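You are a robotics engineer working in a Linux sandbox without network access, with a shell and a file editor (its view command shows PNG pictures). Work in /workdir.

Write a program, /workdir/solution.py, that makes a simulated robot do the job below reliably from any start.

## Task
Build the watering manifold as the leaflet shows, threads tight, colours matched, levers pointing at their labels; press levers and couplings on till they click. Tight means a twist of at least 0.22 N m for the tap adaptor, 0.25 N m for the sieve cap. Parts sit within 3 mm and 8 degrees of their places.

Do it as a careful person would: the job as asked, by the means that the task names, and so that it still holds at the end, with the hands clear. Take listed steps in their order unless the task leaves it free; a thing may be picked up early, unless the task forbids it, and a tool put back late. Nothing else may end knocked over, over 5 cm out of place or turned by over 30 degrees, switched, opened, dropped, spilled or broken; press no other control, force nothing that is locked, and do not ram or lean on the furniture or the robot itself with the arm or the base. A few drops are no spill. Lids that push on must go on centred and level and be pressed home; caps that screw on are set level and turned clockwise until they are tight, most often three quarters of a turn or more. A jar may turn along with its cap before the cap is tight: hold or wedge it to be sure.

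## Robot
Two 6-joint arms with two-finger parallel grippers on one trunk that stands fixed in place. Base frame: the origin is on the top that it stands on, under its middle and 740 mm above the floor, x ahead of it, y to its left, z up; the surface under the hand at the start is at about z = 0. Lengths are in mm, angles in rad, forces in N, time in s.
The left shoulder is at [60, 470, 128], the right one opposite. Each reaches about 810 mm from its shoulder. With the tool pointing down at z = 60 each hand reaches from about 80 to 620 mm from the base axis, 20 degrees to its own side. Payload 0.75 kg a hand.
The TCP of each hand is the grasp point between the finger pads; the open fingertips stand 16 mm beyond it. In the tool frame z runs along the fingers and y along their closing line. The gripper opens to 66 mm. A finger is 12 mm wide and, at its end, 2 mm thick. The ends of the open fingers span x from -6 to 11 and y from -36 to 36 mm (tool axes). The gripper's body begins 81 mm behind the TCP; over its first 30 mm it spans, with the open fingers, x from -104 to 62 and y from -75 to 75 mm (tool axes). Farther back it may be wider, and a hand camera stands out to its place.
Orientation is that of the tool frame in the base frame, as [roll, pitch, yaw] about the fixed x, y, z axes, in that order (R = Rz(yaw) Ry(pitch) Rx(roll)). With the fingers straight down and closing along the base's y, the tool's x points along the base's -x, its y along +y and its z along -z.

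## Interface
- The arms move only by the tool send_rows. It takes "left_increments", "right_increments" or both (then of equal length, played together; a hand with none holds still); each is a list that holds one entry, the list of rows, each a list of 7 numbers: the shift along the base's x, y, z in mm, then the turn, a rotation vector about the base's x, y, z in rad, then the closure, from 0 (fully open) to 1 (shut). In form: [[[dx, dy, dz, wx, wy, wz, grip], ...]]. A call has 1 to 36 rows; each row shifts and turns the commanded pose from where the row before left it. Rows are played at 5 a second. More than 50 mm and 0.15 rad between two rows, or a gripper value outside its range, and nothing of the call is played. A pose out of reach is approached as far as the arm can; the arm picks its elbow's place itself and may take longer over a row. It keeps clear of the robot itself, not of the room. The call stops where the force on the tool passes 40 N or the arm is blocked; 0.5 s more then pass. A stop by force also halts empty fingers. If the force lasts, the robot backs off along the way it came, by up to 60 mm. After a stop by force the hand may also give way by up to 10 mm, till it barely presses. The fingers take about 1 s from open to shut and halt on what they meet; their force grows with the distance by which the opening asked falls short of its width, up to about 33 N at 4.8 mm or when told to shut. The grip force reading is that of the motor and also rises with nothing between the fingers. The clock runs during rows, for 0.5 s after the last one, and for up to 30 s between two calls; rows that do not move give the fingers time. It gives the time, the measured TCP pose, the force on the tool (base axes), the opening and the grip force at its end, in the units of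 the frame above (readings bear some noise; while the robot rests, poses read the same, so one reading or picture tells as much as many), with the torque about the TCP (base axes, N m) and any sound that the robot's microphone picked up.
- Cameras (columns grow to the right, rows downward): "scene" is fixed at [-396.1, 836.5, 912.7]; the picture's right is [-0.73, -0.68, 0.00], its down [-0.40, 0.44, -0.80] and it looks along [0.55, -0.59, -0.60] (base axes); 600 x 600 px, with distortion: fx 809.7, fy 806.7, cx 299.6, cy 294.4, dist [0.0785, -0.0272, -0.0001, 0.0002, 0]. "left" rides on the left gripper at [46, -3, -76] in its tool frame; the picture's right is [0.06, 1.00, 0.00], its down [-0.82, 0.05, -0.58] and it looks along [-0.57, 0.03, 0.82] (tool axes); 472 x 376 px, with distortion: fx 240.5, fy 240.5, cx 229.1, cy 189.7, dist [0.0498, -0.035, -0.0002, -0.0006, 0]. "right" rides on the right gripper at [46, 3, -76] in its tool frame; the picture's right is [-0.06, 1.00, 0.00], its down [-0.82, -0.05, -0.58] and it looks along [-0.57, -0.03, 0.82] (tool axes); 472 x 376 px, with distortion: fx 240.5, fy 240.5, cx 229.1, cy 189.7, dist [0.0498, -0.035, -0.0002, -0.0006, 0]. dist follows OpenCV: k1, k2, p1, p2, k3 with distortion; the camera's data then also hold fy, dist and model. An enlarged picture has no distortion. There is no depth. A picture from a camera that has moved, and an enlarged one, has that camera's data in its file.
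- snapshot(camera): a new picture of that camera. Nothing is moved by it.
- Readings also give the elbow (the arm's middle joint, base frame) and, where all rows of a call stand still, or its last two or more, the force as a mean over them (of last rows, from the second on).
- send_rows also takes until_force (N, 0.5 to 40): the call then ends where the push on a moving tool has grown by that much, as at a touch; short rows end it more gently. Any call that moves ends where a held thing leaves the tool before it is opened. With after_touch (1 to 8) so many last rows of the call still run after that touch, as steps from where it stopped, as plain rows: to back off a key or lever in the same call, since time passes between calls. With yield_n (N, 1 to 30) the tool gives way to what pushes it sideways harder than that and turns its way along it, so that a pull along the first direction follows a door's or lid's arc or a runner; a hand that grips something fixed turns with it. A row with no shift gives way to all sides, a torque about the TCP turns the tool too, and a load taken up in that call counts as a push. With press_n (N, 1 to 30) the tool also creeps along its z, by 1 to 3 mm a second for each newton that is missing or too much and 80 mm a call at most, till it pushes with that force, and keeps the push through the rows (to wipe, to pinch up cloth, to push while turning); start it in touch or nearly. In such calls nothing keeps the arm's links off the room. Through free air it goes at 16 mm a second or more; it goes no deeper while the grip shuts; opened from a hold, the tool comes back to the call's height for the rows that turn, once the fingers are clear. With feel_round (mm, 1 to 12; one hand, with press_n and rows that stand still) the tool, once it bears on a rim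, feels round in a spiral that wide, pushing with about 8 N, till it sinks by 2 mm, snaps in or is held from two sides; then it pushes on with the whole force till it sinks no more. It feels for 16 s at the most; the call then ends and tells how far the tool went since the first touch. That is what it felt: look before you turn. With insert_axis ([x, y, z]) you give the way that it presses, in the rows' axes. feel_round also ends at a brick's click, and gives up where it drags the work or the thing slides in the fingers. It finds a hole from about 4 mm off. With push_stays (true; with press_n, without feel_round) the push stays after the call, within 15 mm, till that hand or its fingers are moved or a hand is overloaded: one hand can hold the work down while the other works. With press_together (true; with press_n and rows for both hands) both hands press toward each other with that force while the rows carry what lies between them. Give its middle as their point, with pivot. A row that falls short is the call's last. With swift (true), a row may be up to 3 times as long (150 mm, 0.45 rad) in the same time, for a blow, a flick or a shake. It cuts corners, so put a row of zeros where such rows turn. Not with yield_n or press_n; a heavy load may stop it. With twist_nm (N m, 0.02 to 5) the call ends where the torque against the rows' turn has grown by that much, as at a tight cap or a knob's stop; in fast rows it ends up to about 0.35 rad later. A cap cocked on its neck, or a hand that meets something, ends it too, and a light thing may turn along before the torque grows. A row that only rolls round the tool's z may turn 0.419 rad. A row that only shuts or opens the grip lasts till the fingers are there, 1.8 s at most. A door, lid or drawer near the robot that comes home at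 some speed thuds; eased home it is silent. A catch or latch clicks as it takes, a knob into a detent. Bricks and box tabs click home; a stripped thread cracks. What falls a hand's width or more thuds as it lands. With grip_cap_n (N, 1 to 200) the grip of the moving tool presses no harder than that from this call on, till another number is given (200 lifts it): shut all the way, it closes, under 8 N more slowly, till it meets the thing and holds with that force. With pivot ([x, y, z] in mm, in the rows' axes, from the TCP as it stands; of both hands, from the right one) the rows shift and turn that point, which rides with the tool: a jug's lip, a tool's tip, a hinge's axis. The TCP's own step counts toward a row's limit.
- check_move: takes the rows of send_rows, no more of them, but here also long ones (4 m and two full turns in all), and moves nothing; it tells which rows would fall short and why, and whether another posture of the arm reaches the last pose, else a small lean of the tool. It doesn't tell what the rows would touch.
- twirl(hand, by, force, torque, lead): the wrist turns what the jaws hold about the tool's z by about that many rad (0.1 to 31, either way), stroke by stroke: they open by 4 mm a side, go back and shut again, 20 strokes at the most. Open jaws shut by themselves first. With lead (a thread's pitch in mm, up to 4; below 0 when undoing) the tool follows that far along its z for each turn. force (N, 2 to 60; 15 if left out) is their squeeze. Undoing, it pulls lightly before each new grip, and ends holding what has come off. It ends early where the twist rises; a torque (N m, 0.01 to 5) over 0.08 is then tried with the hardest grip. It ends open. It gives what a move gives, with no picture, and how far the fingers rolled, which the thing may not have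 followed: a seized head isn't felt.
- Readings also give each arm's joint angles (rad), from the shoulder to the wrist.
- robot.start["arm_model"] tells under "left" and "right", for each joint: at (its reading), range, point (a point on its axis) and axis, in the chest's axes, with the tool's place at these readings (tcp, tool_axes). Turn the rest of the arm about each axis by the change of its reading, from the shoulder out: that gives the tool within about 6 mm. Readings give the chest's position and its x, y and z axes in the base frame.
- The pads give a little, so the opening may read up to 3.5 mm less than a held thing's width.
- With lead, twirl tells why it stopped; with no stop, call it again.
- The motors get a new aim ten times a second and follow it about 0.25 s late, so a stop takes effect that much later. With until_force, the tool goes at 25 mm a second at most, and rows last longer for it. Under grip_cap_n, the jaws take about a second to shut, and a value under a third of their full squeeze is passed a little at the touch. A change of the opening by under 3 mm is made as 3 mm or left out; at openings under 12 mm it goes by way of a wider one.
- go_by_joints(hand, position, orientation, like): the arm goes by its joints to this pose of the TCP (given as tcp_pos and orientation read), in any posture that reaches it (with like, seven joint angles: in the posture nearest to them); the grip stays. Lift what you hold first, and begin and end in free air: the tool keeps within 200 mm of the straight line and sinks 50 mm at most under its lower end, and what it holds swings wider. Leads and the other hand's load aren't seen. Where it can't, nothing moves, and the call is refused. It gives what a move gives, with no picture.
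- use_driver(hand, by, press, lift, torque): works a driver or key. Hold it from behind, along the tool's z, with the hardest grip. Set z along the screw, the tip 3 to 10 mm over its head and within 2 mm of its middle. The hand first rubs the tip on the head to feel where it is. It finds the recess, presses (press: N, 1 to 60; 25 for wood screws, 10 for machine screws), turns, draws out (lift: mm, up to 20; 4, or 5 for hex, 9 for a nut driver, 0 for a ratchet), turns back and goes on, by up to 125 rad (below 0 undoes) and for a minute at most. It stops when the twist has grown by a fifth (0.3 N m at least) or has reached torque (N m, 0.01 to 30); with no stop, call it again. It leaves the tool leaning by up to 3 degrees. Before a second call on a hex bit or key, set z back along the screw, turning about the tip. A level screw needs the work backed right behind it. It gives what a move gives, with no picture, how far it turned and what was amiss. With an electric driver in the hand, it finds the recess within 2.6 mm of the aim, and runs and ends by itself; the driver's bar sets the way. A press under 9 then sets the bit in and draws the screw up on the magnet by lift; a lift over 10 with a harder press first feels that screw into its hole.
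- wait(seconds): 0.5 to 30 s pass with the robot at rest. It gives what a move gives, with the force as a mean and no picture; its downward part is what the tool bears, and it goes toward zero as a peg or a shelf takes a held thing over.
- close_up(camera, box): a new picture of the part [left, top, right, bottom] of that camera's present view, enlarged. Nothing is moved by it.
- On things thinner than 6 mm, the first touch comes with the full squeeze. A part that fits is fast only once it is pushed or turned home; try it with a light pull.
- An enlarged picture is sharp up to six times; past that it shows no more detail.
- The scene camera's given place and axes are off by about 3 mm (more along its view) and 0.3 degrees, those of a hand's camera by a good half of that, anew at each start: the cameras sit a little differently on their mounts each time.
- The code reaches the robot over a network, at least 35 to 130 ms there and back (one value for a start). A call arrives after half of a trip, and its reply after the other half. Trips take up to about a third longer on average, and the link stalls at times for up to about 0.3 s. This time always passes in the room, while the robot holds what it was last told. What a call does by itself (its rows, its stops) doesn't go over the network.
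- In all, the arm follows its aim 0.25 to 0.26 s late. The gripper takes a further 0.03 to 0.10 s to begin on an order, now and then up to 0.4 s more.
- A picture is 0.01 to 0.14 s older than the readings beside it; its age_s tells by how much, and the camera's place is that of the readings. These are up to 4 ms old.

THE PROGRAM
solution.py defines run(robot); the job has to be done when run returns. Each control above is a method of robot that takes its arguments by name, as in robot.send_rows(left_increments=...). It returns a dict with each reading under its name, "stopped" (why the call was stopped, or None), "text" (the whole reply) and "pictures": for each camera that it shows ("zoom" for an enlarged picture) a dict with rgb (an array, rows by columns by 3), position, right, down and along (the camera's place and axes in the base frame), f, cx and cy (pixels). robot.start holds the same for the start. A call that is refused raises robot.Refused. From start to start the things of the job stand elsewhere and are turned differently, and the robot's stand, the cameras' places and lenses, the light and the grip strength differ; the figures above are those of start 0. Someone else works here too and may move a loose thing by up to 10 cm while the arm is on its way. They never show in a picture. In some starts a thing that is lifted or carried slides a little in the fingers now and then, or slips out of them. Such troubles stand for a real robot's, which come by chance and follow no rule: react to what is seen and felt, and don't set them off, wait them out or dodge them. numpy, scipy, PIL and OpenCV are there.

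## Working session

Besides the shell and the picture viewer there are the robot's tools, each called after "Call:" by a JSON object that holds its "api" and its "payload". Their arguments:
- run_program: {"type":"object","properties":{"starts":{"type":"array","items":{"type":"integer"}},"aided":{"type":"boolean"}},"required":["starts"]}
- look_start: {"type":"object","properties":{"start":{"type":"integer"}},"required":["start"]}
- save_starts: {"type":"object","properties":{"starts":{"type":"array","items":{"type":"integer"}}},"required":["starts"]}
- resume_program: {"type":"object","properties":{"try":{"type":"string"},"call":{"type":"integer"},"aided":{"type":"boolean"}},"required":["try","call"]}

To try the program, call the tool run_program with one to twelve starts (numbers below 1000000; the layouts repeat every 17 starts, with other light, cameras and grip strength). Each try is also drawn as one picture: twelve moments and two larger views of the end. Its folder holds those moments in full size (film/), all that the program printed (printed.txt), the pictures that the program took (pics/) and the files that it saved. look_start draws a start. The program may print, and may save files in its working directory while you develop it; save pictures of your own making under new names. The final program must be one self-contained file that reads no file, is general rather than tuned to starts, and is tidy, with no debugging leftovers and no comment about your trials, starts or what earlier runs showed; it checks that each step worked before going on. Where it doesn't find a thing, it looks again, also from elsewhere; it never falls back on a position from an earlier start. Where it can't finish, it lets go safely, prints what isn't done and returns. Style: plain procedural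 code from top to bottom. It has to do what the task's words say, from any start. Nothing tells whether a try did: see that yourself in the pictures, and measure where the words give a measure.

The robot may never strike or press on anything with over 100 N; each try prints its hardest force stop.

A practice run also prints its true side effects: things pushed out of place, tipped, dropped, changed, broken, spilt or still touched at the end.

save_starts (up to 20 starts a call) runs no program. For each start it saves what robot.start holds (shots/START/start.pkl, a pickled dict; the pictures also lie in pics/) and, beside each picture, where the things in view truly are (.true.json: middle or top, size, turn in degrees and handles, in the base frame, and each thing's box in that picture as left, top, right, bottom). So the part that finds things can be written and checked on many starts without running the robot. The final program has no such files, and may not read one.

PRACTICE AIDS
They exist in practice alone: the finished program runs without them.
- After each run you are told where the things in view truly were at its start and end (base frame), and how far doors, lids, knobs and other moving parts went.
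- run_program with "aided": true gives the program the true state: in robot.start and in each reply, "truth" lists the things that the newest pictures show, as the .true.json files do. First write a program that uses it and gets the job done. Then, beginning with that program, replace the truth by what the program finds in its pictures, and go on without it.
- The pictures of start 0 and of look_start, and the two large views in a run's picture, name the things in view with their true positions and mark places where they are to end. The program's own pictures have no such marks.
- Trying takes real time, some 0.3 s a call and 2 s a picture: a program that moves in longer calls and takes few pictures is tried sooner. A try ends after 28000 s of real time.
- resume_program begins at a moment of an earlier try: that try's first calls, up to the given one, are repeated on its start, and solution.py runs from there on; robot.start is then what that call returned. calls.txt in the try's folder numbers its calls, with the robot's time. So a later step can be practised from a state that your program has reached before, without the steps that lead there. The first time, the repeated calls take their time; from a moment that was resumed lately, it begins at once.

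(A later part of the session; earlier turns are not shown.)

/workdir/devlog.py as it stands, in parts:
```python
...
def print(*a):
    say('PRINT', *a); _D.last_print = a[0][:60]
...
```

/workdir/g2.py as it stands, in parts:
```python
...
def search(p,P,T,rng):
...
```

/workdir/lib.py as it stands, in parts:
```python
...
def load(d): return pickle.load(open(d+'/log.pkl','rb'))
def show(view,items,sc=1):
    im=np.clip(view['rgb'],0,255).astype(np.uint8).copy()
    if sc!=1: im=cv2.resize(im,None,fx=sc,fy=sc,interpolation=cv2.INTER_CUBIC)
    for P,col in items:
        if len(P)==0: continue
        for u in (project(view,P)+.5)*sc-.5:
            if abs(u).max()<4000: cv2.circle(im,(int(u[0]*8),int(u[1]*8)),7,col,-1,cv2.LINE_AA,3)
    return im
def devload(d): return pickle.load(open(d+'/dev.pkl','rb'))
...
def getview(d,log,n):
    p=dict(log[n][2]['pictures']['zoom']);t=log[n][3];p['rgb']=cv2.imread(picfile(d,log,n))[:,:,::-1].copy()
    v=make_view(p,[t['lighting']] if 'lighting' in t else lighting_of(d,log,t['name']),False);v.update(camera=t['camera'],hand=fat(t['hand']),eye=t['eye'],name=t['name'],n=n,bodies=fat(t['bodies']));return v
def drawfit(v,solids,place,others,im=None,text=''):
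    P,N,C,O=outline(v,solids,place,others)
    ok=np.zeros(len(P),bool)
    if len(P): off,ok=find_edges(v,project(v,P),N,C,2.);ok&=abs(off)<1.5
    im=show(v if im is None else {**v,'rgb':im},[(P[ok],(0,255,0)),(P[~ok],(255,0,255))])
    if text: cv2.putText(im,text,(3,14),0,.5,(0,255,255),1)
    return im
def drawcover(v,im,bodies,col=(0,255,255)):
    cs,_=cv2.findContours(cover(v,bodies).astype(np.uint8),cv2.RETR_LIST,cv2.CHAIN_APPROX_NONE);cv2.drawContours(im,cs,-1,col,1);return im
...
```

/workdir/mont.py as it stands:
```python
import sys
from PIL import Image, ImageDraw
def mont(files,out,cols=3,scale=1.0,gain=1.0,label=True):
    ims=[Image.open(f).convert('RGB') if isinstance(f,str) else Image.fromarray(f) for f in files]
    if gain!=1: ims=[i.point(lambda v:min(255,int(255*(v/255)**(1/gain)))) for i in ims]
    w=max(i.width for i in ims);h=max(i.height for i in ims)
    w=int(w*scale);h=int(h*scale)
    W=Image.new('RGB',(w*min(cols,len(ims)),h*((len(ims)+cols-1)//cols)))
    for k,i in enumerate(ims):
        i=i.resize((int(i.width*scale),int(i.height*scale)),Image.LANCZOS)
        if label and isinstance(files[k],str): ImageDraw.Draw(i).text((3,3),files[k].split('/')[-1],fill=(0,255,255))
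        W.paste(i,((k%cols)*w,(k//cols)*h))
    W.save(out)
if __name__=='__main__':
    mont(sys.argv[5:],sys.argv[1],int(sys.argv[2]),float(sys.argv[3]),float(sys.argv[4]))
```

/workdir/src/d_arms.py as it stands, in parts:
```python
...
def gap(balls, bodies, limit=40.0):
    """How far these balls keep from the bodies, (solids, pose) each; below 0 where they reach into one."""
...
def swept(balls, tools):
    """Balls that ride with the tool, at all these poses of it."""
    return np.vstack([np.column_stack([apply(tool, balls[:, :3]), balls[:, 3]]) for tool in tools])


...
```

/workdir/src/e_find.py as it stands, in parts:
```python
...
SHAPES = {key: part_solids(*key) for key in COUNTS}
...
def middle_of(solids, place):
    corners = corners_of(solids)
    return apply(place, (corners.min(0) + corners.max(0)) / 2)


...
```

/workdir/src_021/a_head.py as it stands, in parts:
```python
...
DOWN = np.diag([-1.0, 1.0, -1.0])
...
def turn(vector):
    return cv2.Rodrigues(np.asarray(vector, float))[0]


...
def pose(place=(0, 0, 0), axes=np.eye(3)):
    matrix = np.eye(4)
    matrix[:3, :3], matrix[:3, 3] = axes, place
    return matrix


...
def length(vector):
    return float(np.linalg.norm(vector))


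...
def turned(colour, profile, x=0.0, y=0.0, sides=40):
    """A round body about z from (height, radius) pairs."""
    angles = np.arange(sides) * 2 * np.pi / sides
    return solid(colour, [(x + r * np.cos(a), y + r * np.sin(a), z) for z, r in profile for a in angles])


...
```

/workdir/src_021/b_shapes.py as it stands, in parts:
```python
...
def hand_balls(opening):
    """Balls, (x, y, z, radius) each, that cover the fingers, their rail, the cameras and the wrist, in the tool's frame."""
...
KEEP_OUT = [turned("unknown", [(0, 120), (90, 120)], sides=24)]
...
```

View /workdir/v/m1.png

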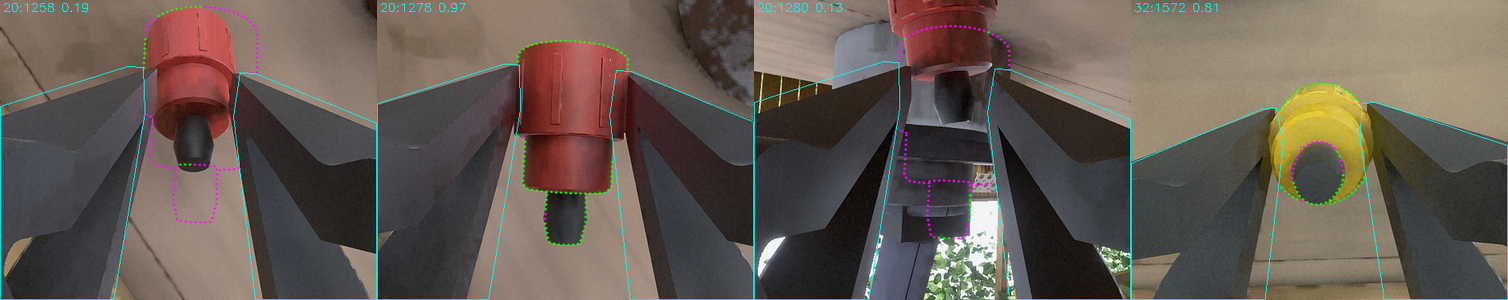

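```bash
cd /workdir; export OMP_NUM_THREADS=1; cat > b2.py <<'E'
from lib import *
import sys
run=sys.argv[1];kinds=sys.argv[2].split(',');lo,hi=float(sys.argv[3]),float(sys.argv[4]);skip=int(sys.argv[5]) if len(sys.argv)>5 else 0
ims=[]
for d in sorted(glob.glob(f'runs/{run}_start*')):
    if not os.path.exists(d+'/dev.pkl'): continue
    log=load(d);D=devload(d);seen=[]
    for k,n,spot,(key,pl,sc),t in [x for x in D['notes'] if x[0]=='identify']:
        if not key or key[0] not in kinds or not lo<sc<=hi or n<125 or abs(pl[2,2])>.9 and key[0]!='lever': continue
        if any(length(spot-s)<15 for s in seen): continue
        seen.append(spot)
        v=getview(d,log,n);tx=f'{d.split("start")[1]}:{n} {key[0]} {sc:.2f} {spot[:2].round()}'
        ims.append(drawcover(v,drawfit(v,SHAPES[key],pl,v['hand']+v['bodies'],text=tx),v['hand']))
print(len(ims));mont(ims[skip:skip+20],'v/m1.png',4,.8,1.4)
E
python3 b2.py 022 valve,adaptor 0.45 0.75
```

```text
37
```

View /workdir/v/m1.png

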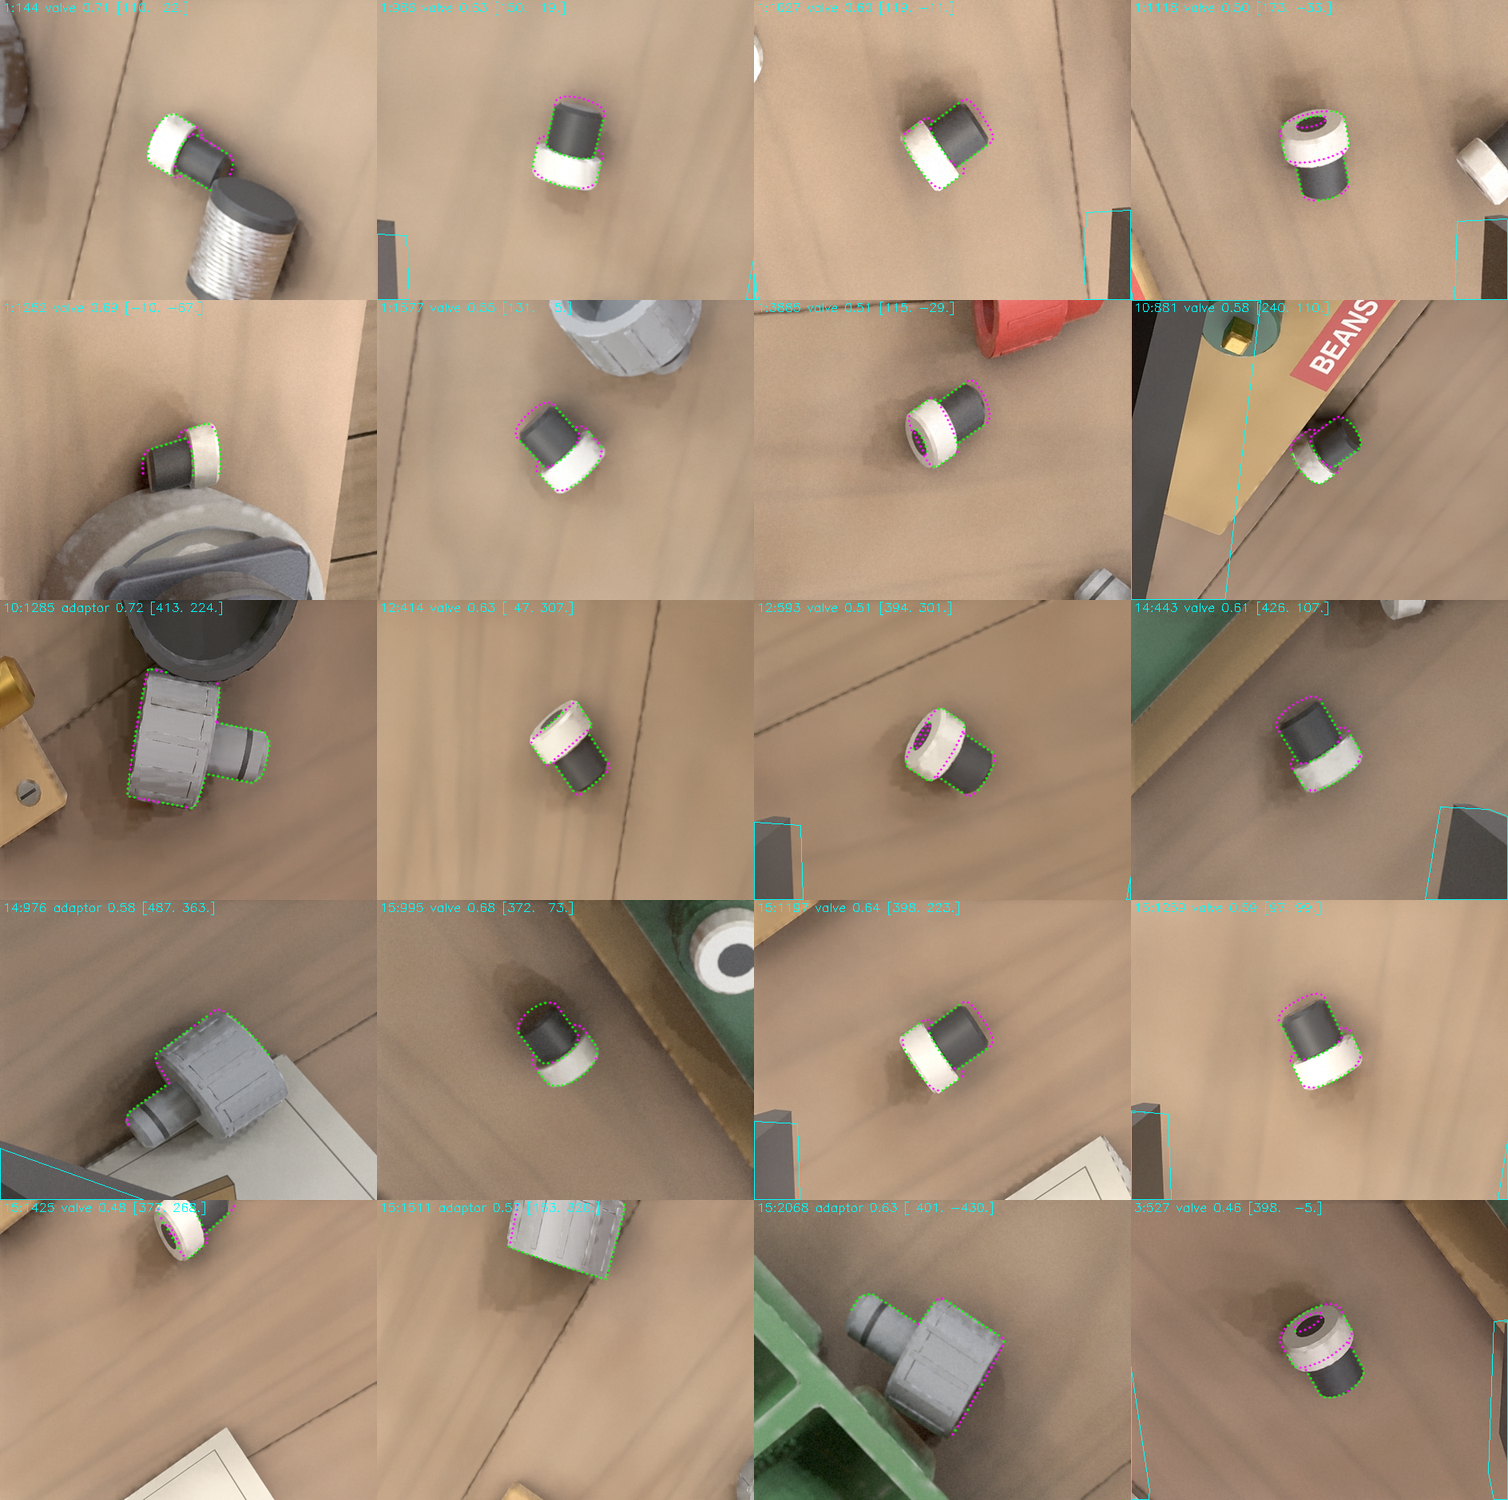

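```bash
cd /workdir; export OMP_NUM_THREADS=1; python3 - <<'E'
from lib import *
d='runs/022_start12';log=load(d)
for n in (2490,1480,414,1522):
    T=log[n][2].get('truth');print(n,type(T))
    if T:
        for t in (T if isinstance(T,list) else T['things']): print('  ',{k:v for k,v in t.items()} if isinstance(t,dict) else t)
E
```

```text
2490 <class 'list'>
   {'name': 'check valve', 'centre': [358.0, 39.0, 66.0], 'size': [21.0, 21.0, 23.0], 'yaw': 37.0, 'tilt': 0, 'foot_top_z': [54.0, 77.0]}
   {'name': 'check valve', 'centre': [358.0, -91.0, 66.0], 'size': [21.0, 21.0, 23.0], 'yaw': 128.0, 'tilt': 0, 'foot_top_z': [54.0, 77.0]}
   {'name': 'check valve', 'centre': [408.0, 297.0, 10.0], 'size': [21.0, 21.0, 23.0], 'yaw': -75.0, 'tilt': 79, 'foot_top_z': [-5.0, 24.0]}
   {'name': 'check valve', 'centre': [358.0, -26.0, 66.0], 'size': [21.0, 21.0, 23.0], 'yaw': 171.0, 'tilt': 0, 'foot_top_z': [54.0, 77.0]}
   {'name': 'mesh sieve', 'centre': [358.0, 185.0, 74.0], 'size': [31.0, 31.0, 46.0], 'yaw': -11.0, 'tilt': 180, 'foot_top_z': [51.0, 97.0]}
   {'name': 'tap adaptor', 'centre': [358.0, 105.0, 79.0], 'size': [38.0, 38.0, 43.0], 'yaw': -128.0, 'tilt': 0, 'foot_top_z': [58.0, 101.0]}
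   {'name': 'red hose coupling', 'centre': [376.0, -323.0, 15.0], 'size': [30.0, 30.0, 50.0], 'yaw': 135.0, 'tilt': 90, 'foot_top_z': [0.0, 30.0]}
   {'name': 'red tap lever', 'centre': [404.0, 324.0, 19.0], 'size': [20.0, 46.0, 16.0], 'yaw': -67.0, 'tilt': 90, 'foot_top_z': [0.0, 38.0]}
   {'name': 'tap adaptor', 'centre': [358.0, -25.0, 79.0], 'size': [38.0, 38.0, 43.0], 'yaw': -128.0, 'tilt': 0, 'foot_top_z': [58.0, 101.0]}
   {'name': 'yellow hose coupling', 'centre': [439.0, -160.0, 15.0], 'size': [30.0, 30.0, 50.0], 'yaw': 160.0, 'tilt': 90, 'foot_top_z': [0.0, 30.0]}
   {'name': 'yellow tap lever', 'centre': [267.0, -56.0, 23.0], 'size': [20.0, 46.0, 16.0], 'yaw': -148.0, 'tilt': 90, 'foot_top_z': [10.0, 37.0]}
   {'name': 'tap adaptor', 'centre': [358.0, -90.0, 79.0], 'size': [38.0, 38.0, 43.0], 'yaw': 122.0, 'tilt': 0, 'foot_top_z': [58.0, 101.0]}
   {'name': 'blue hose coupling', 'centre': [427.0, -86.0, 15.0], 'size': [30.0, 30.0, 50.0], 'yaw': 119.0, 'tilt': 90, 'foot_top_z': [0.0, 30.0]}
   {'name': 'blue tap lever', 'centre': [280.0, -25.0, 44.0], 'size': [20.0, 46.0, 16.0], 'yaw': -90.0, 'tilt': 0, 'foot_top_z': [36.0, 52.0]}
   {'name': 'tap adaptor', 'centre': [358.0, 40.0, 79.0], 'size': [38.0, 38.0, 43.0], 'yaw': 50.0, 'tilt': 0, 'foot_top_z': [58.0, 101.0]}
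   {'name': 'orange hose coupling', 'centre': [123.0, 57.0, 15.0], 'size': [30.0, 30.0, 50.0], 'yaw': -147.0, 'tilt': 90, 'foot_top_z': [0.0, 30.0]}
1480 <class 'list'>
   {'name': 'check valve', 'centre': [358.0, 39.0, 66.0], 'size': [21.0, 21.0, 23.0], 'yaw': 37.0, 'tilt': 0, 'foot_top_z': [54.0, 77.0]}
   {'name': 'check valve', 'centre': [358.0, -91.0, 66.0], 'size': [21.0, 21.0, 23.0], 'yaw': 128.0, 'tilt': 0, 'foot_top_z': [54.0, 77.0]}
   {'name': 'check valve', 'centre': [408.0, 300.0, 10.0], 'size': [21.0, 21.0, 23.0], 'yaw': -80.0, 'tilt': 79, 'foot_top_z': [-5.0, 24.0]}
   {'name': 'check valve', 'centre': [358.0, -26.0, 66.0], 'size': [21.0, 21.0, 23.0], 'yaw': 171.0, 'tilt': 0, 'foot_top_z': [54.0, 77.0]}
   {'name': 'mesh sieve', 'centre': [358.0, 185.0, 74.0], 'size': [31.0, 31.0, 46.0], 'yaw': -11.0, 'tilt': 180, 'foot_top_z': [51.0, 97.0]}
   {'name': 'tap adaptor', 'centre': [358.0, 105.0, 79.0], 'size': [38.0, 38.0, 43.0], 'yaw': -128.0, 'tilt': 0, 'foot_top_z': [58.0, 101.0]}
   {'name': 'red hose coupling', 'centre': [376.0, -323.0, 15.0], 'size': [30.0, 30.0, 50.0], 'yaw': 135.0, 'tilt': 90, 'foot_top_z': [0.0, 30.0]}
   {'name': 'tap adaptor', 'centre': [358.0, -25.0, 79.0], 'size': [38.0, 38.0, 43.0], 'yaw': -128.0, 'tilt': 0, 'foot_top_z': [58.0, 101.0]}
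   {'name': 'yellow hose coupling', 'centre': [439.0, -160.0, 15.0], 'size': [30.0, 30.0, 50.0], 'yaw': 160.0, 'tilt': 90, 'foot_top_z': [0.0, 30.0]}
   {'name': 'yellow tap lever', 'centre': [267.0, -56.0, 23.0], 'size': [20.0, 46.0, 16.0], 'yaw': -148.0, 'tilt': 90, 'foot_top_z': [10.0, 37.0]}
   {'name': 'tap adaptor', 'centre': [358.0, -90.0, 79.0], 'size': [38.0, 38.0, 43.0], 'yaw': 122.0, 'tilt': 0, 'foot_top_z': [58.0, 101.0]}
   {'name': 'blue hose coupling', 'centre': [427.0, -86.0, 15.0], 'size': [30.0, 30.0, 50.0], 'yaw': 119.0, 'tilt': 90, 'foot_top_z': [0.0, 30.0]}
   {'name': 'blue tap lever', 'centre': [280.0, -25.0, 44.0], 'size': [20.0, 46.0, 16.0], 'yaw': -90.0, 'tilt': 0, 'foot_top_z': [36.0, 52.0]}
   {'name': 'tap adaptor', 'centre': [358.0, 40.0, 79.0], 'size': [38.0, 38.0, 43.0], 'yaw': 50.0, 'tilt': 0, 'foot_top_z': [58.0, 101.0]}
   {'name': 'orange hose coupling', 'centre': [123.0, 57.0, 15.0], 'size': [30.0, 30.0, 50.0], 'yaw': -147.0, 'tilt': 90, 'foot_top_z': [0.0, 30.0]}
   {'name': 'orange tap lever', 'centre': [149.0, -273.0, 8.0], 'size': [20.0, 46.0, 16.0], 'yaw': -65.0, 'tilt': 0, 'foot_top_z': [0.0, 16.0]}
414 <class 'list'>
   {'name': 'check valve', 'centre': [178.0, -22.0, 12.0], 'size': [21.0, 21.0, 23.0], 'yaw': 34.0, 'tilt': 0, 'foot_top_z': [0.0, 23.0]}
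   {'name': 'check valve', 'centre': [457.0, 207.0, 12.0], 'size': [21.0, 21.0, 23.0], 'yaw': 177.0, 'tilt': 0, 'foot_top_z': [0.0, 23.0]}
   {'name': 'check valve', 'centre': [56.0, 306.0, 10.0], 'size': [21.0, 21.0, 23.0], 'yaw': -11.0, 'tilt': 79, 'foot_top_z': [-4.0, 24.0]}
   {'name': 'check valve', 'centre': [233.0, 274.0, 12.0], 'size': [21.0, 21.0, 23.0], 'yaw': 107.0, 'tilt': 0, 'foot_top_z': [0.0, 23.0]}
   {'name': 'mesh sieve', 'centre': [358.0, 185.0, 74.0], 'size': [31.0, 31.0, 46.0], 'yaw': -11.0, 'tilt': 180, 'foot_top_z': [51.0, 97.0]}
   {'name': 'tap adaptor', 'centre': [560.0, 469.0, 22.0], 'size': [38.0, 38.0, 43.0], 'yaw': 75.0, 'tilt': 0, 'foot_top_z': [0.0, 43.0]}
   {'name': 'red hose coupling', 'centre': [376.0, -323.0, 15.0], 'size': [30.0, 30.0, 50.0], 'yaw': 135.0, 'tilt': 90, 'foot_top_z': [0.0, 30.0]}
   {'name': 'tap adaptor', 'centre': [174.0, 140.0, 22.0], 'size': [38.0, 38.0, 43.0], 'yaw': -123.0, 'tilt': 0, 'foot_top_z': [0.0, 43.0]}
   {'name': 'yellow hose coupling', 'centre': [439.0, -160.0, 15.0], 'size': [30.0, 30.0, 50.0], 'yaw': 160.0, 'tilt': 90, 'foot_top_z': [0.0, 30.0]}
   {'name': 'yellow tap lever', 'centre': [305.0, -193.0, 8.0], 'size': [20.0, 46.0, 16.0], 'yaw': -24.0, 'tilt': 0, 'foot_top_z': [0.0, 16.0]}
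   {'name': 'tap adaptor', 'centre': [225.0, 463.0, 22.0], 'size': [38.0, 38.0, 43.0], 'yaw': 132.0, 'tilt': 0, 'foot_top_z': [0.0, 43.0]}
   {'name': 'blue hose coupling', 'centre': [427.0, -86.0, 15.0], 'size': [30.0, 30.0, 50.0], 'yaw': 119.0, 'tilt': 90, 'foot_top_z': [0.0, 30.0]}
   {'name': 'blue tap lever', 'centre': [272.0, -344.0, 8.0], 'size': [20.0, 46.0, 16.0], 'yaw': -156.0, 'tilt': 0, 'foot_top_z': [0.0, 16.0]}
   {'name': 'tap adaptor', 'centre': [446.0, 443.0, 22.0], 'size': [38.0, 38.0, 43.0], 'yaw': 18.0, 'tilt': 0, 'foot_top_z': [0.0, 43.0]}
   {'name': 'orange hose coupling', 'centre': [123.0, 57.0, 15.0], 'size': [30.0, 30.0, 50.0], 'yaw': -147.0, 'tilt': 90, 'foot_top_z': [0.0, 30.0]}
   {'name': 'orange tap lever', 'centre': [149.0, -273.0, 8.0], 'size': [20.0, 46.0, 16.0], 'yaw': -65.0, 'tilt': 0, 'foot_top_z': [0.0, 16.0]}
1522 <class 'list'>
   {'name': 'check valve', 'centre': [358.0, 39.0, 66.0], 'size': [21.0, 21.0, 23.0], 'yaw': 37.0, 'tilt': 0, 'foot_top_z': [54.0, 77.0]}
   {'name': 'check valve', 'centre': [358.0, -91.0, 66.0], 'size': [21.0, 21.0, 23.0], 'yaw': 128.0, 'tilt': 0, 'foot_top_z': [54.0, 77.0]}
   {'name': 'check valve', 'centre': [408.0, 300.0, 10.0], 'size': [21.0, 21.0, 23.0], 'yaw': -80.0, 'tilt': 79, 'foot_top_z': [-5.0, 24.0]}
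   {'name': 'check valve', 'centre': [358.0, -26.0, 66.0], 'size': [21.0, 21.0, 23.0], 'yaw': 171.0, 'tilt': 0, 'foot_top_z': [54.0, 77.0]}
   {'name': 'mesh sieve', 'centre': [358.0, 185.0, 74.0], 'size': [31.0, 31.0, 46.0], 'yaw': -11.0, 'tilt': 180, 'foot_top_z': [51.0, 97.0]}
   {'name': 'tap adaptor', 'centre': [358.0, 105.0, 79.0], 'size': [38.0, 38.0, 43.0], 'yaw': -128.0, 'tilt': 0, 'foot_top_z': [58.0, 101.0]}
   {'name': 'red hose coupling', 'centre': [376.0, -323.0, 15.0], 'size': [30.0, 30.0, 50.0], 'yaw': 135.0, 'tilt': 90, 'foot_top_z': [0.0, 30.0]}
   {'name': 'tap adaptor', 'centre': [358.0, -25.0, 79.0], 'size': [38.0, 38.0, 43.0], 'yaw': -128.0, 'tilt': 0, 'foot_top_z': [58.0, 101.0]}
   {'name': 'yellow hose coupling', 'centre': [439.0, -160.0, 15.0], 'size': [30.0, 30.0, 50.0], 'yaw': 160.0, 'tilt': 90, 'foot_top_z': [0.0, 30.0]}
   {'name': 'yellow tap lever', 'centre': [267.0, -56.0, 23.0], 'size': [20.0, 46.0, 16.0], 'yaw': -148.0, 'tilt': 90, 'foot_top_z': [10.0, 37.0]}
   {'name': 'tap adaptor', 'centre': [358.0, -90.0, 79.0], 'size': [38.0, 38.0, 43.0], 'yaw': 122.0, 'tilt': 0, 'foot_top_z': [58.0, 101.0]}
   {'name': 'blue hose coupling', 'centre': [427.0, -86.0, 15.0], 'size': [30.0, 30.0, 50.0], 'yaw': 119.0, 'tilt': 90, 'foot_top_z': [0.0, 30.0]}
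   {'name': 'blue tap lever', 'centre': [280.0, -25.0, 44.0], 'size': [20.0, 46.0, 16.0], 'yaw': -90.0, 'tilt': 0, 'foot_top_z': [36.0, 52.0]}
   {'name': 'tap adaptor', 'centre': [358.0, 40.0, 79.0], 'size': [38.0, 38.0, 43.0], 'yaw': 50.0, 'tilt': 0, 'foot_top_z': [58.0, 101.0]}
   {'name': 'orange hose coupling', 'centre': [123.0, 57.0, 15.0], 'size': [30.0, 30.0, 50.0], 'yaw': -147.0, 'tilt': 90, 'foot_top_z': [0.0, 30.0]}
   {'name': 'orange tap lever', 'centre': [164.0, -264.0, 8.0], 'size': [20.0, 46.0, 16.0], 'yaw': -4.0, 'tilt': 180, 'foot_top_z': [0.0, 16.0]}
```

```bash
cd /workdir; export OMP_NUM_THREADS=1; L=""; for s in 1 3 7 10 12 15; do for n in $(grep "note_part ('sieve" runs/022_start$s/say.txt | sed 's/^\[\([0-9]*\).*/\1/'); do L="$L $s:$n"; done; done; echo $L; python3 - <<'E'
from lib import *
ims=[]
for s in (1,3,7,10,12,15):
    d=f'runs/022_start{s}';log=load(d);D=devload(d)
    for f in {f['n']:f for f in D['fits'] if f['key']==('sieve','plain') and f['n']>125 and f['share']>.6 and abs(f['place'][2,2])<.3}.values():
        n=f['n'];T=[t for t in log[n][2]['truth'] if 'sieve' in t['name']]
        v=getview(d,log,n);im=v['rgb'].astype(np.uint8).copy();cv2.putText(im,f'{s}:{n} {T and (T[0]["yaw"],T[0]["tilt"])}',(3,14),0,.5,(0,255,255),1);ims.append(im)
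    print(s,[ (t['tilt']) for t in log[-1][2].get('truth',[]) if 'sieve' in t['name']])
print(len(ims));mont(ims[::2][:20],'v/m1.png',5,.64,1.5)
E
```

```text
1:143 3:166 3:196 7:165 7:200 10:175 10:210 12:154 12:183 15:162 15:201
1 [180]
3 [180]
7 []
10 [0]
12 [180]
15 [0]
52
```

View /workdir/v/m1.png

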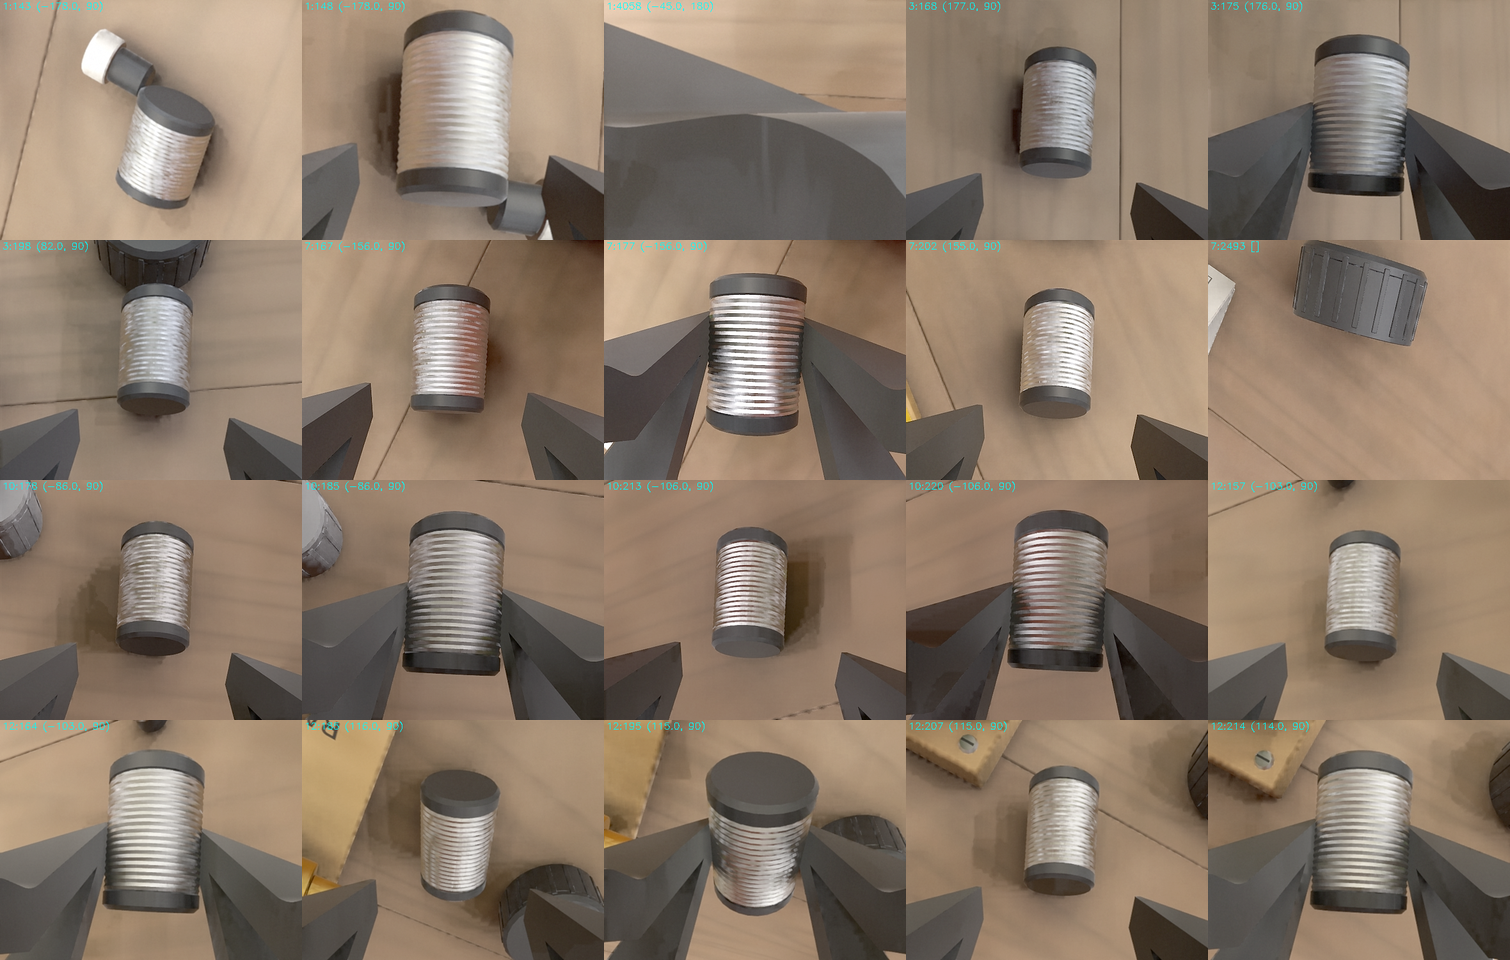

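```bash
cd /workdir; export OMP_NUM_THREADS=1; python3 - <<'E'
from lib import *
ims=[]
for s,n in ((3,274),(3,1536),(3,1741),(12,1480),(10,881),(14,494),(15,2109),(3,834)):
    d=f'runs/022_start{s}';log=load(d);D=devload(d)
    N=[x for x in D['notes'] if x[0]=='identify' and x[1]<=n and x[3][2]>.55][-1]
    m=N[1];key,pl,sc=N[3];mid=middle_of(SHAPES[key],pl)
    T=min(log[m][2]['truth'],key=lambda t:length(mid-t['centre']))
    print(s,m,key,mid,pl[2,:3],round(sc,2),T)
    v=getview(d,log,m);ims.append(drawfit(v,SHAPES[key],pl,v['hand']+v['bodies'],text=f'{s}:{m}'))
    w=max(i for i in range(m) if log[i][0]=='close_up' and log[i][1]['box'][:2]==[0,0] and log[i][1]['box'][2]>470)
    v=getview(d,log,w);ims.append(show(v,[(mid[None],(0,255,0))]))
mont(ims,'v/m1.png',4,.8,1.4)
E
```

```text
3 274 ('cap', 'plain') [274.581 106.939  14.507] [-0.002 -0.001  1.   ] 0.68 {'name': 'mesh sieve', 'centre': [308.0, 35.0, 74.0], 'size': [31.0, 31.0, 46.0], 'yaw': 39.0, 'tilt': 180, 'foot_top_z': [51.0, 97.0]}
3 1536 ('lever', 'orange') [ 245.33  -277.708    7.961] [ 0. -0.  1.] 0.69 {'name': 'orange tap lever', 'centre': [237.0, -272.0, 22.0], 'size': [20.0, 46.0, 16.0], 'yaw': -118.0, 'tilt': 0, 'foot_top_z': [14.0, 30.0]}
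3 1741 ('lever', 'orange') [ 241.807 -272.231   20.515] [ 0.001 -0.002 -1.   ] 1.0 {'name': 'blue tap lever', 'centre': [230.0, -175.0, 44.0], 'size': [20.0, 46.0, 16.0], 'yaw': -90.0, 'tilt': 0, 'foot_top_z': [36.0, 52.0]}
12 1480 ('lever', 'yellow') [262.485 -58.161  21.056] [ 0.149 -0.989  0.   ] 0.94 {'name': 'yellow tap lever', 'centre': [267.0, -56.0, 23.0], 'size': [20.0, 46.0, 16.0], 'yaw': -148.0, 'tilt': 90, 'foot_top_z': [10.0, 37.0]}
10 881 ('valve', 'plain') [236.988 113.309   9.19 ] [-0.986 -0.07   0.153] 0.58 {'name': 'check valve', 'centre': [228.0, 113.0, 10.0], 'size': [21.0, 21.0, 23.0], 'yaw': -8.0, 'tilt': 79, 'foot_top_z': [-7.0, 26.0]}
14 471 ('valve', 'plain') [459.103  94.319  11.409] [-0.001 -0.002 -1.   ] 1.0 {'name': 'check valve', 'centre': [462.0, 91.0, 12.0], 'size': [21.0, 21.0, 23.0], 'yaw': -85.0, 'tilt': 180, 'foot_top_z': [0.0, 23.0]}
15 2090 ('coupling', 'yellow') [ 454.258 -350.757   14.084] [-1.    -0.    -0.001] 0.91 {'name': 'yellow hose coupling', 'centre': [460.0, -351.0, 15.0], 'size': [30.0, 30.0, 50.0], 'yaw': 145.0, 'tilt': 90, 'foot_top_z': [-3.0, 33.0]}
3 819 ('adaptor', 'plain') [273.557 -63.129  36.706] [-0.983 -0.013  0.182] 0.58 {'name': 'tap adaptor', 'centre': [268.0, -62.0, 36.0], 'size': [38.0, 38.0, 43.0], 'yaw': 180.0, 'tilt': 79, 'foot_top_z': [10.0, 63.0]}
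```

View /workdir/v/m1.png

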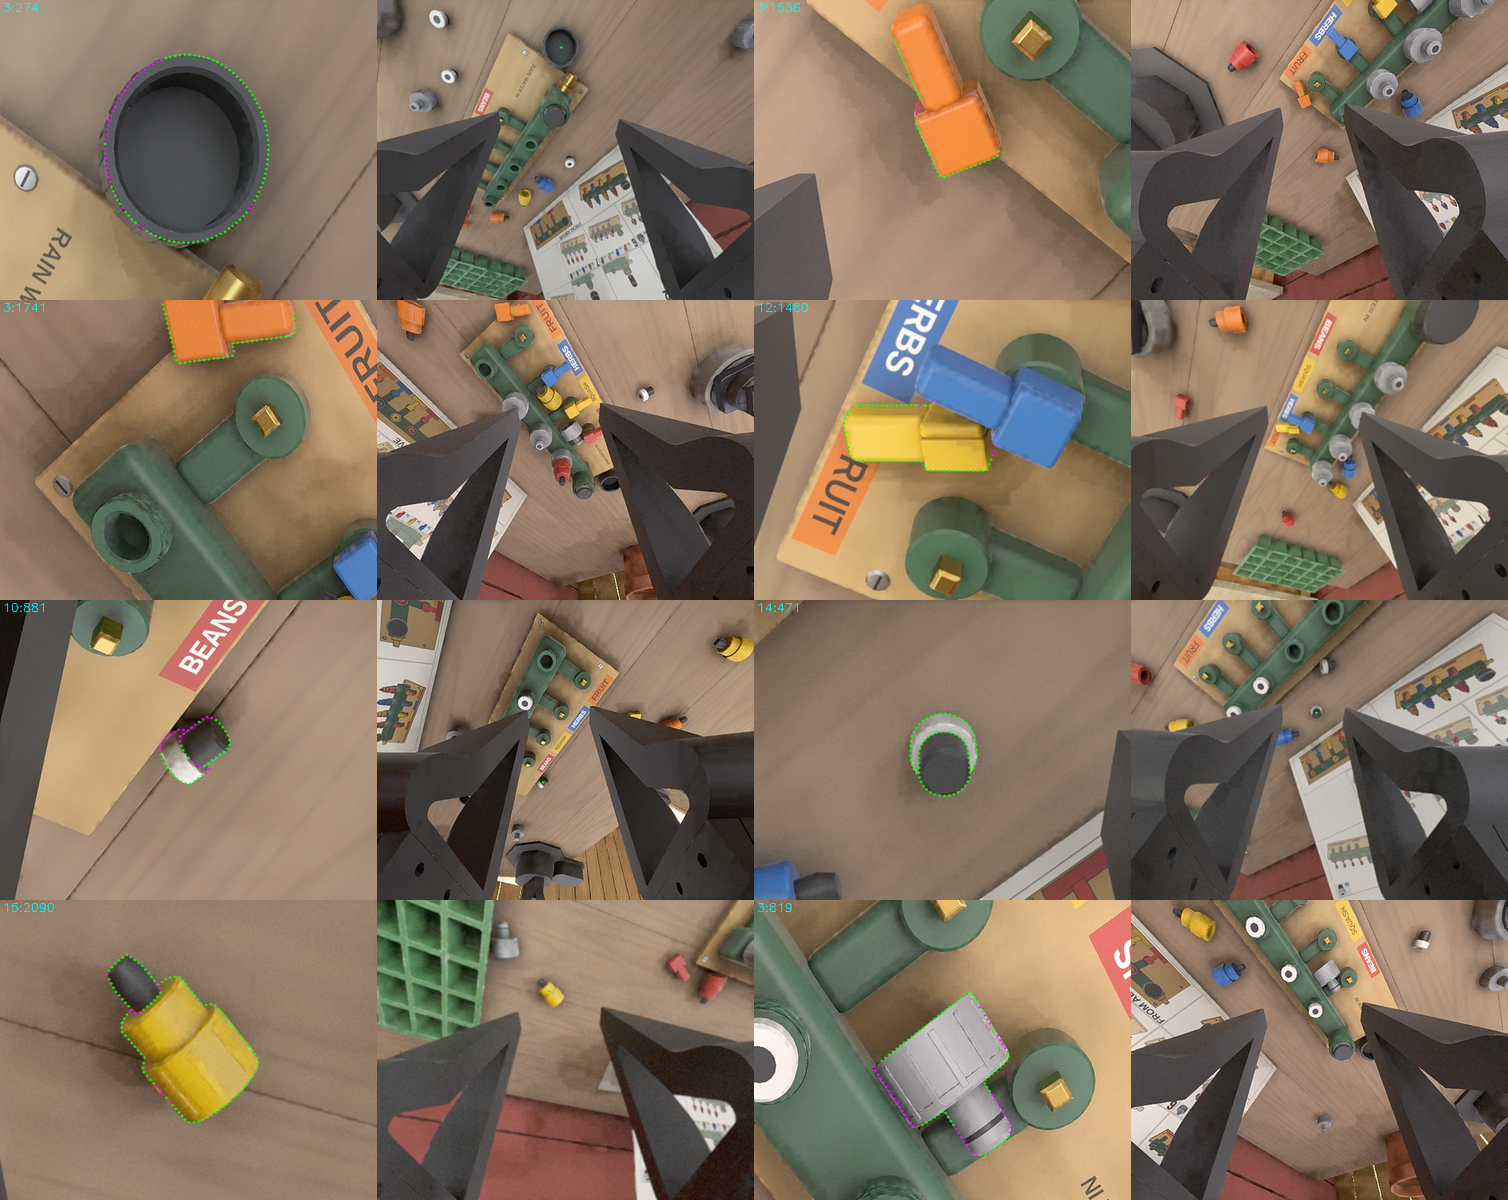

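```bash
cd /workdir; export OMP_NUM_THREADS=1; awk -F'[[ ]' '$2>=456 && $2<=500' runs/022_start14/say.txt | cut -c1-200; awk -F'[[ ]' '$2>=2082 && $2<=2112' runs/022_start15/say.txt | cut -c1-200; cat p2.py
```

```text
[456 556s] DROP ('valve', 'plain') from [412.58 108.04 114.84] board [ 56.98  -1.64 114.84]
[457 558s] PRINT valve of the yellow outlet: dropped
[471 577s] note_part ('valve', 'plain') [459.1   94.32  11.41] up [-0. -0. -1.] 1.0
[471 577s] recover []
[471 577s] choose ===== valve of the yellow outlet [415.98 170.95   7.02] {'left': [0.0, -0.25, 0.25]}
[471 577s] plan_move none
[471 577s] plan_clearing ('valve', 'plain') left [175.  100.   23.2] tips 2 q [-1.26  0.29  1.91 -0.05  0.92 -1.3 ]
[482 593s] pick left [459.19  93.8   21.97] w 19.2 q [-0.74  0.79  1.03 -0.05  1.3  -2.36]
[484 594s] look_in_hand   True [ 0.26  0.29 -5.36] [-0.01  0.    1.  ] 0.56
[486 599s] look_in_hand   True [ 0.18  0.38 -4.22] [0. 0. 1.] 0.81
[491 604s] sink   h -0.9 [-180.25  -10.05   22.27] off [ 0.39 -0.9 ] 9.0
[494 608s] put_down [175.  100.   23.2]
[494 608s] plan_move none
[494 608s] PRINT valve of the yellow outlet: no way is clear to take the valve
[497 612s] recover []
[497 612s] choose ===== valve of the yellow outlet [415.98 170.95   7.02] {'left': [0.0, -0.25, 0.25]}
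[497 612s] plan_move none
[497 612s] PRINT valve of the yellow outlet: no way is clear to take the valve
[500 615s] recover []
[500 615s] choose ===== valve of the yellow outlet [415.98 170.95   7.02] {'left': [0.0, -0.25, 0.25]}
[500 615s] plan_move none
[500 615s] PRINT valve of the yellow outlet: no way is clear to take the valve
[500 615s] recover []
[500 615s] choose ===== valve of the yellow outlet [415.98 170.95   7.02] {'left': [0.0, -0.25, 0.25]}
[500 615s] plan_move none
[500 615s] PRINT valve of the yellow outlet: no way is clear to take the valve
[500 615s] recover []
[500 615s] choose ===== valve of the yellow outlet [415.98 170.95   7.02] {'left': [0.0, -0.25, 0.25]}
[500 615s] plan_move none
[500 615s] PRINT valve of the yellow outlet: no way is clear to take the valve
[500 615s] recover []
[500 615s] choose ===== valve of the yellow outlet [415.98 170.95   7.02] {'left': [0.0, -0.25, 0.25]}
[500 615s] plan_move none
[500 615s] PRINT valve of the yellow outlet: no way is clear to take the valve
[500 615s] GIVE UP valve of the yellow outlet
[2082 2927s] DROP ('coupling', 'yellow') from [ 462.83 -316.46  105.26] board [ 157.25 -325.67  105.26]
[2083 2928s] PRINT adaptor of the red outlet: dropped
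[2090 2935s] note_part ('coupling', 'yellow') [ 454.26 -350.76   14.08] up [-1. -0. -0.] 0.91
[2090 2935s] recover []
[2090 2935s] choose ===== adaptor of the red outlet [ 417.9  -429.19   19.31] {'left': [0.0]}
[2090 2935s] plan_move none
[2090 2935s] plan_clearing ('coupling', 'yellow') right [ 424.58 -295.43   15.1 ] tips 1 q [ 0.49  0.29  1.88 -0.08  0.94  0.29]
[2097 2943s] pick right [ 469.02 -330.31   12.86] w 28.2 q [ 0.34  0.38  1.75 -0.08  0.98 -0.62]
[2099 2944s] look_in_hand   True [-14.62   0.41   8.85] [ 1.   -0.01  0.  ] 0.79
[2101 2947s] look_in_hand   True [-14.55  -0.19   8.6 ] [ 1.   -0.01  0.01] 0.9
[2106 2952s] sink   h -2.2 [ 118.97 -304.88   12.86] off [-0.05 -0.39] 9.8
[2109 2956s] put_down [ 424.58 -295.43   15.1 ]
[2109 2956s] plan_move none
[2109 2956s] PRINT adaptor of the red outlet: no way is clear to take the adaptor
[2112 2959s] recover []
[2112 2959s] choose ===== adaptor of the red outlet [ 417.9  -429.19   19.31] {'left': [0.0]}
[2112 2959s] plan_move none
[2112 2959s] PRINT adaptor of the red outlet: no way is clear to take the adaptor
from lib import *
import lib,sys,time
lib.search_everywhere=lambda *a:None
def fake(s,jitter=0):
    st=pickle.load(open(f'shots/{s}/start.pkl','rb'));robot=SimpleNamespace(start=st,go_by_joints=lambda **k:st)
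    arms={h:make_arm(robot,h) for h in HANDS}
    fixtures = {"post": (POST, pose()), **{hand: (ARM_FOOT, pose(arm.shoulder * [1, 1, 0])) for hand, arm in arms.items()}}
    job=SimpleNamespace(robot=robot,arms=arms,fixtures=fixtures,parts=[],needed=dict(COUNTS),lost=None,failed_grasps=[],setbacks=0,dice=np.random.default_rng(1))
    v=make_view(st['pictures']['scene'],[],True);v['hand']=[]
    pl,sc=locate([v],BOARD_MARKS,np.arange(290,380,3),np.arange(-160,100,3),[0.]);fixtures['board']=(BOARD,pl)
    find_bystanders(job,[v])
    rng=np.random.default_rng(jitter)
    for a in arms.values(): a.joints=joints_for(a,a.parking)
    if jitter:
        for a in arms.values(): a.errors[:6]=rng.normal(0,1,6)*[.012,.005,.005,.04,.03,.05]
    for t in truths(s):
        w=t['name'].split();kind=w[-1];key=(kind,w[0] if kind in PRESSED else 'plain')
        if key not in COUNTS: continue
        ax=turn(Z*np.radians(t['yaw']+(rng.uniform(0,360) if jitter else 0)))
        if kind=='coupling': ax=ax@turn(Y*np.pi/2)
        if kind=='lever': ax=ax@turn(Z*np.pi/2)
        note_part(job,key,resting(SHAPES[key],ax,np.array(t['centre'])),1.)
    if jitter>9:
        for p in job.parts:
            for k in range(50):
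                m=middle_of(p.solids,p.place);q=m+np.append(rng.uniform(-70,70,2),0)
                if gap(np.array([(*q[:2],6,25),(*q[:2],30,25)]),bodies_of(job,p))>12 and 137<min(length((q-a.shoulder)[:2]) for a in arms.values())<575 and q[0]>0:
                    p.place=shifted(p.place,q-m);break
    return job
def fly(job,arm,goal,tag):
    """offline travel: checks the path and teleports"""
    global NT
    path=[]
    lib.follow=lambda job,arm,p,*a:path.extend(p)
    try: travel(job,arm,goal)
    except Trouble as e: print('   TRAVEL FAIL',tag,arm.hand,tool_pose(arm)[:3,3].round(),goal[:3,3].round())
    if path:
        J=np.array([joints_for(arm,t) for t in path]);J0=np.vstack([arm.joints,J])
        if J[:,4].max()>2.19 or J[:,1].max()>1.21 or J[:,2].min()<.3 or abs(J[:,5]).max()>3.03 or abs(np.diff(J0,axis=0)).max()>.5: print('   LIMIT',tag,J.min(0).round(2),J.max(0).round(2),abs(np.diff(J0,axis=0)).max(0).round(2))
    arm.joints=joints_for(arm,goal)
def carry(job,arm,part,g,place,height,tag):
    o=job.arms[OTHER[arm.hand]]
    if length(o.parking[:3,3]-tool_pose(o)[:3,3])>40: fly(job,o,o.parking,tag+' park')
    tool=part.place@g;arm.width=arm.opening=min(breadth(part,g)+PLAY,66)
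    fly(job,arm,raised(arm,tool,70,-tool[:3,2]),tag+' pick')
    arm.load=part;part.in_hand=inverse(g);arm.width=breadth(part,g);arm.opening=0;arm.joints=joints_for(arm,raised(arm,tool,30))
    fly(job,arm,raised(arm,place@g,height),tag+' carry')
    arm.load=None;part.place=place;tool=place@g;arm.width=arm.opening=min(breadth(part,g)+PLAY,66);arm.joints=joints_for(arm,raised(arm,tool,45,-tool[:3,2]))
def plan(job,verbose):
    n=0
    for seat in list_seats(job):
        t=time.time();o=[seat.name]
        try:
            if not any(p.key==seat.key for p in job.parts): o+=['(absent)'];part=SimpleNamespace(solids=SHAPES[seat.key])
            else:
                part=choose(job,seat);o+=[part.place[:2,3].round(),{h[0]:v for h,v in seat.leans.items()}]
                for k in range(6):
                    w=direct_way(job,part,part.place,seat);n+=1
                    if w: o+=['direct',w[0].hand];carry(job,w[0],part,w[1],seat_pose(job,seat)@seating(job,w[0],part,w[1],seat),seat.entry-seat.home+35,seat.name);break
                    mv,arm,g,pl=plan_move(job,part,seat) or plan_clearing(job,part);carry(job,arm,mv,g,pl,35,seat.name);o+=[arm.hand,pl[:2,3].round(),tips_left(pl)]
                if verbose or k>2 or time.time()-t>8: print('  ',*o,'%.1fs'%(time.time()-t))
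        except Trouble as e: print('   FAIL',*o,e,'%.1fs'%(time.time()-t))
        forget(job,part);job.needed[seat.key]-=1
        solids, board = job.fixtures["board"]
        job.fixtures["board"] = (solids + [solid(body["colour"], body["points"] + (*seat.spot, seat.home)) for body in part.solids], board)
    return n
if __name__=='__main__':
  for d in sys.argv[2:]:
    job=fake(int(d),int(sys.argv[1]));t=time.time();print(d,job.fixtures['board'][1][:3,3],missing(job),flush=True)
    print('   picks',plan(job,len(sys.argv)==3),'%.0fs'%(time.time()-t),flush=True)
```

```bash
cd /workdir; export OMP_NUM_THREADS=1; cp -r src src_022; cat > b3.py <<'E'
from lib import *
r=pickle.load(open('runs/022_start0/exp.pkl','rb'));R=np.arange(235,95,-4)
B=hand_balls(49.5)
rows=[]
for (h,az,z,yaw),t in r:
    m=re.search(r'\(row (\d+): ([^;]*); short by ([\d.]+)',t);rows.append((az,z,yaw,R[int(m[1])-1]+float(m[3])))
rows=np.array(rows)
def limit(z,yaw,K,balls):
    for rr in np.arange(235,90,-1.):
        if gap(swept(balls,[pose((rr,0,z),turn(Z*yaw)@DOWN)]),[(K,pose())],5)<0: return rr
    return 90
for name,K,balls in [('old',KEEP_OUT,B),('108',[turned('unknown',[(0,108),(170,108)],sides=24)],B),('108 nocam',[turned('unknown',[(0,108),(170,108)],sides=24)],B[B[:,0]<40]),('cone nocam',[turned('unknown',[(0,120),(90,112),(150,98)],sides=24)],B[B[:,0]<40]),('cone',[turned('unknown',[(0,120),(90,112),(150,98)],sides=24)],B)]:
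    print(name)
    for z in (25,55):
        Y_=np.arange(-4,5)*.35
        print('  ',z,[int(limit(z,y,K,balls)) for y in Y_],'true max',[int(rows[(rows[:,1]==z)&(abs(rows[:,2]-y)<.01),3].max()) for y in Y_])
E
python3 b3.py
```

```text
old
   25 [174, 171, 163, 152, 137, 152, 163, 171, 174] true max [182, 183, 175, 156, 141, 156, 176, 184, 181]
   55 [174, 171, 163, 152, 137, 152, 163, 171, 174] true max [175, 175, 164, 151, 134, 151, 164, 175, 175]
108
   25 [186, 180, 165, 167, 172, 167, 165, 180, 186] true max [182, 183, 175, 156, 141, 156, 176, 184, 181]
   55 [186, 180, 165, 167, 172, 167, 165, 180, 186] true max [175, 175, 164, 151, 134, 151, 164, 175, 175]
108 nocam
   25 [186, 180, 165, 144, 136, 144, 165, 180, 186] true max [182, 183, 175, 156, 141, 156, 176, 184, 181]
   55 [186, 180, 165, 144, 136, 144, 165, 180, 186] true max [175, 175, 164, 151, 134, 151, 164, 175, 175]
cone nocam
   25 [186, 179, 164, 146, 135, 146, 164, 179, 186] true max [182, 183, 175, 156, 141, 156, 176, 184, 181]
   55 [179, 172, 156, 142, 128, 142, 156, 172, 179] true max [175, 175, 164, 151, 134, 151, 164, 175, 175]
cone
   25 [186, 179, 164, 166, 171, 166, 164, 179, 186] true max [182, 183, 175, 156, 141, 156, 176, 184, 181]
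   55 [179, 172, 156, 159, 164, 159, 156, 172, 179] true max [175, 175, 164, 151, 134, 151, 164, 175, 175]
```

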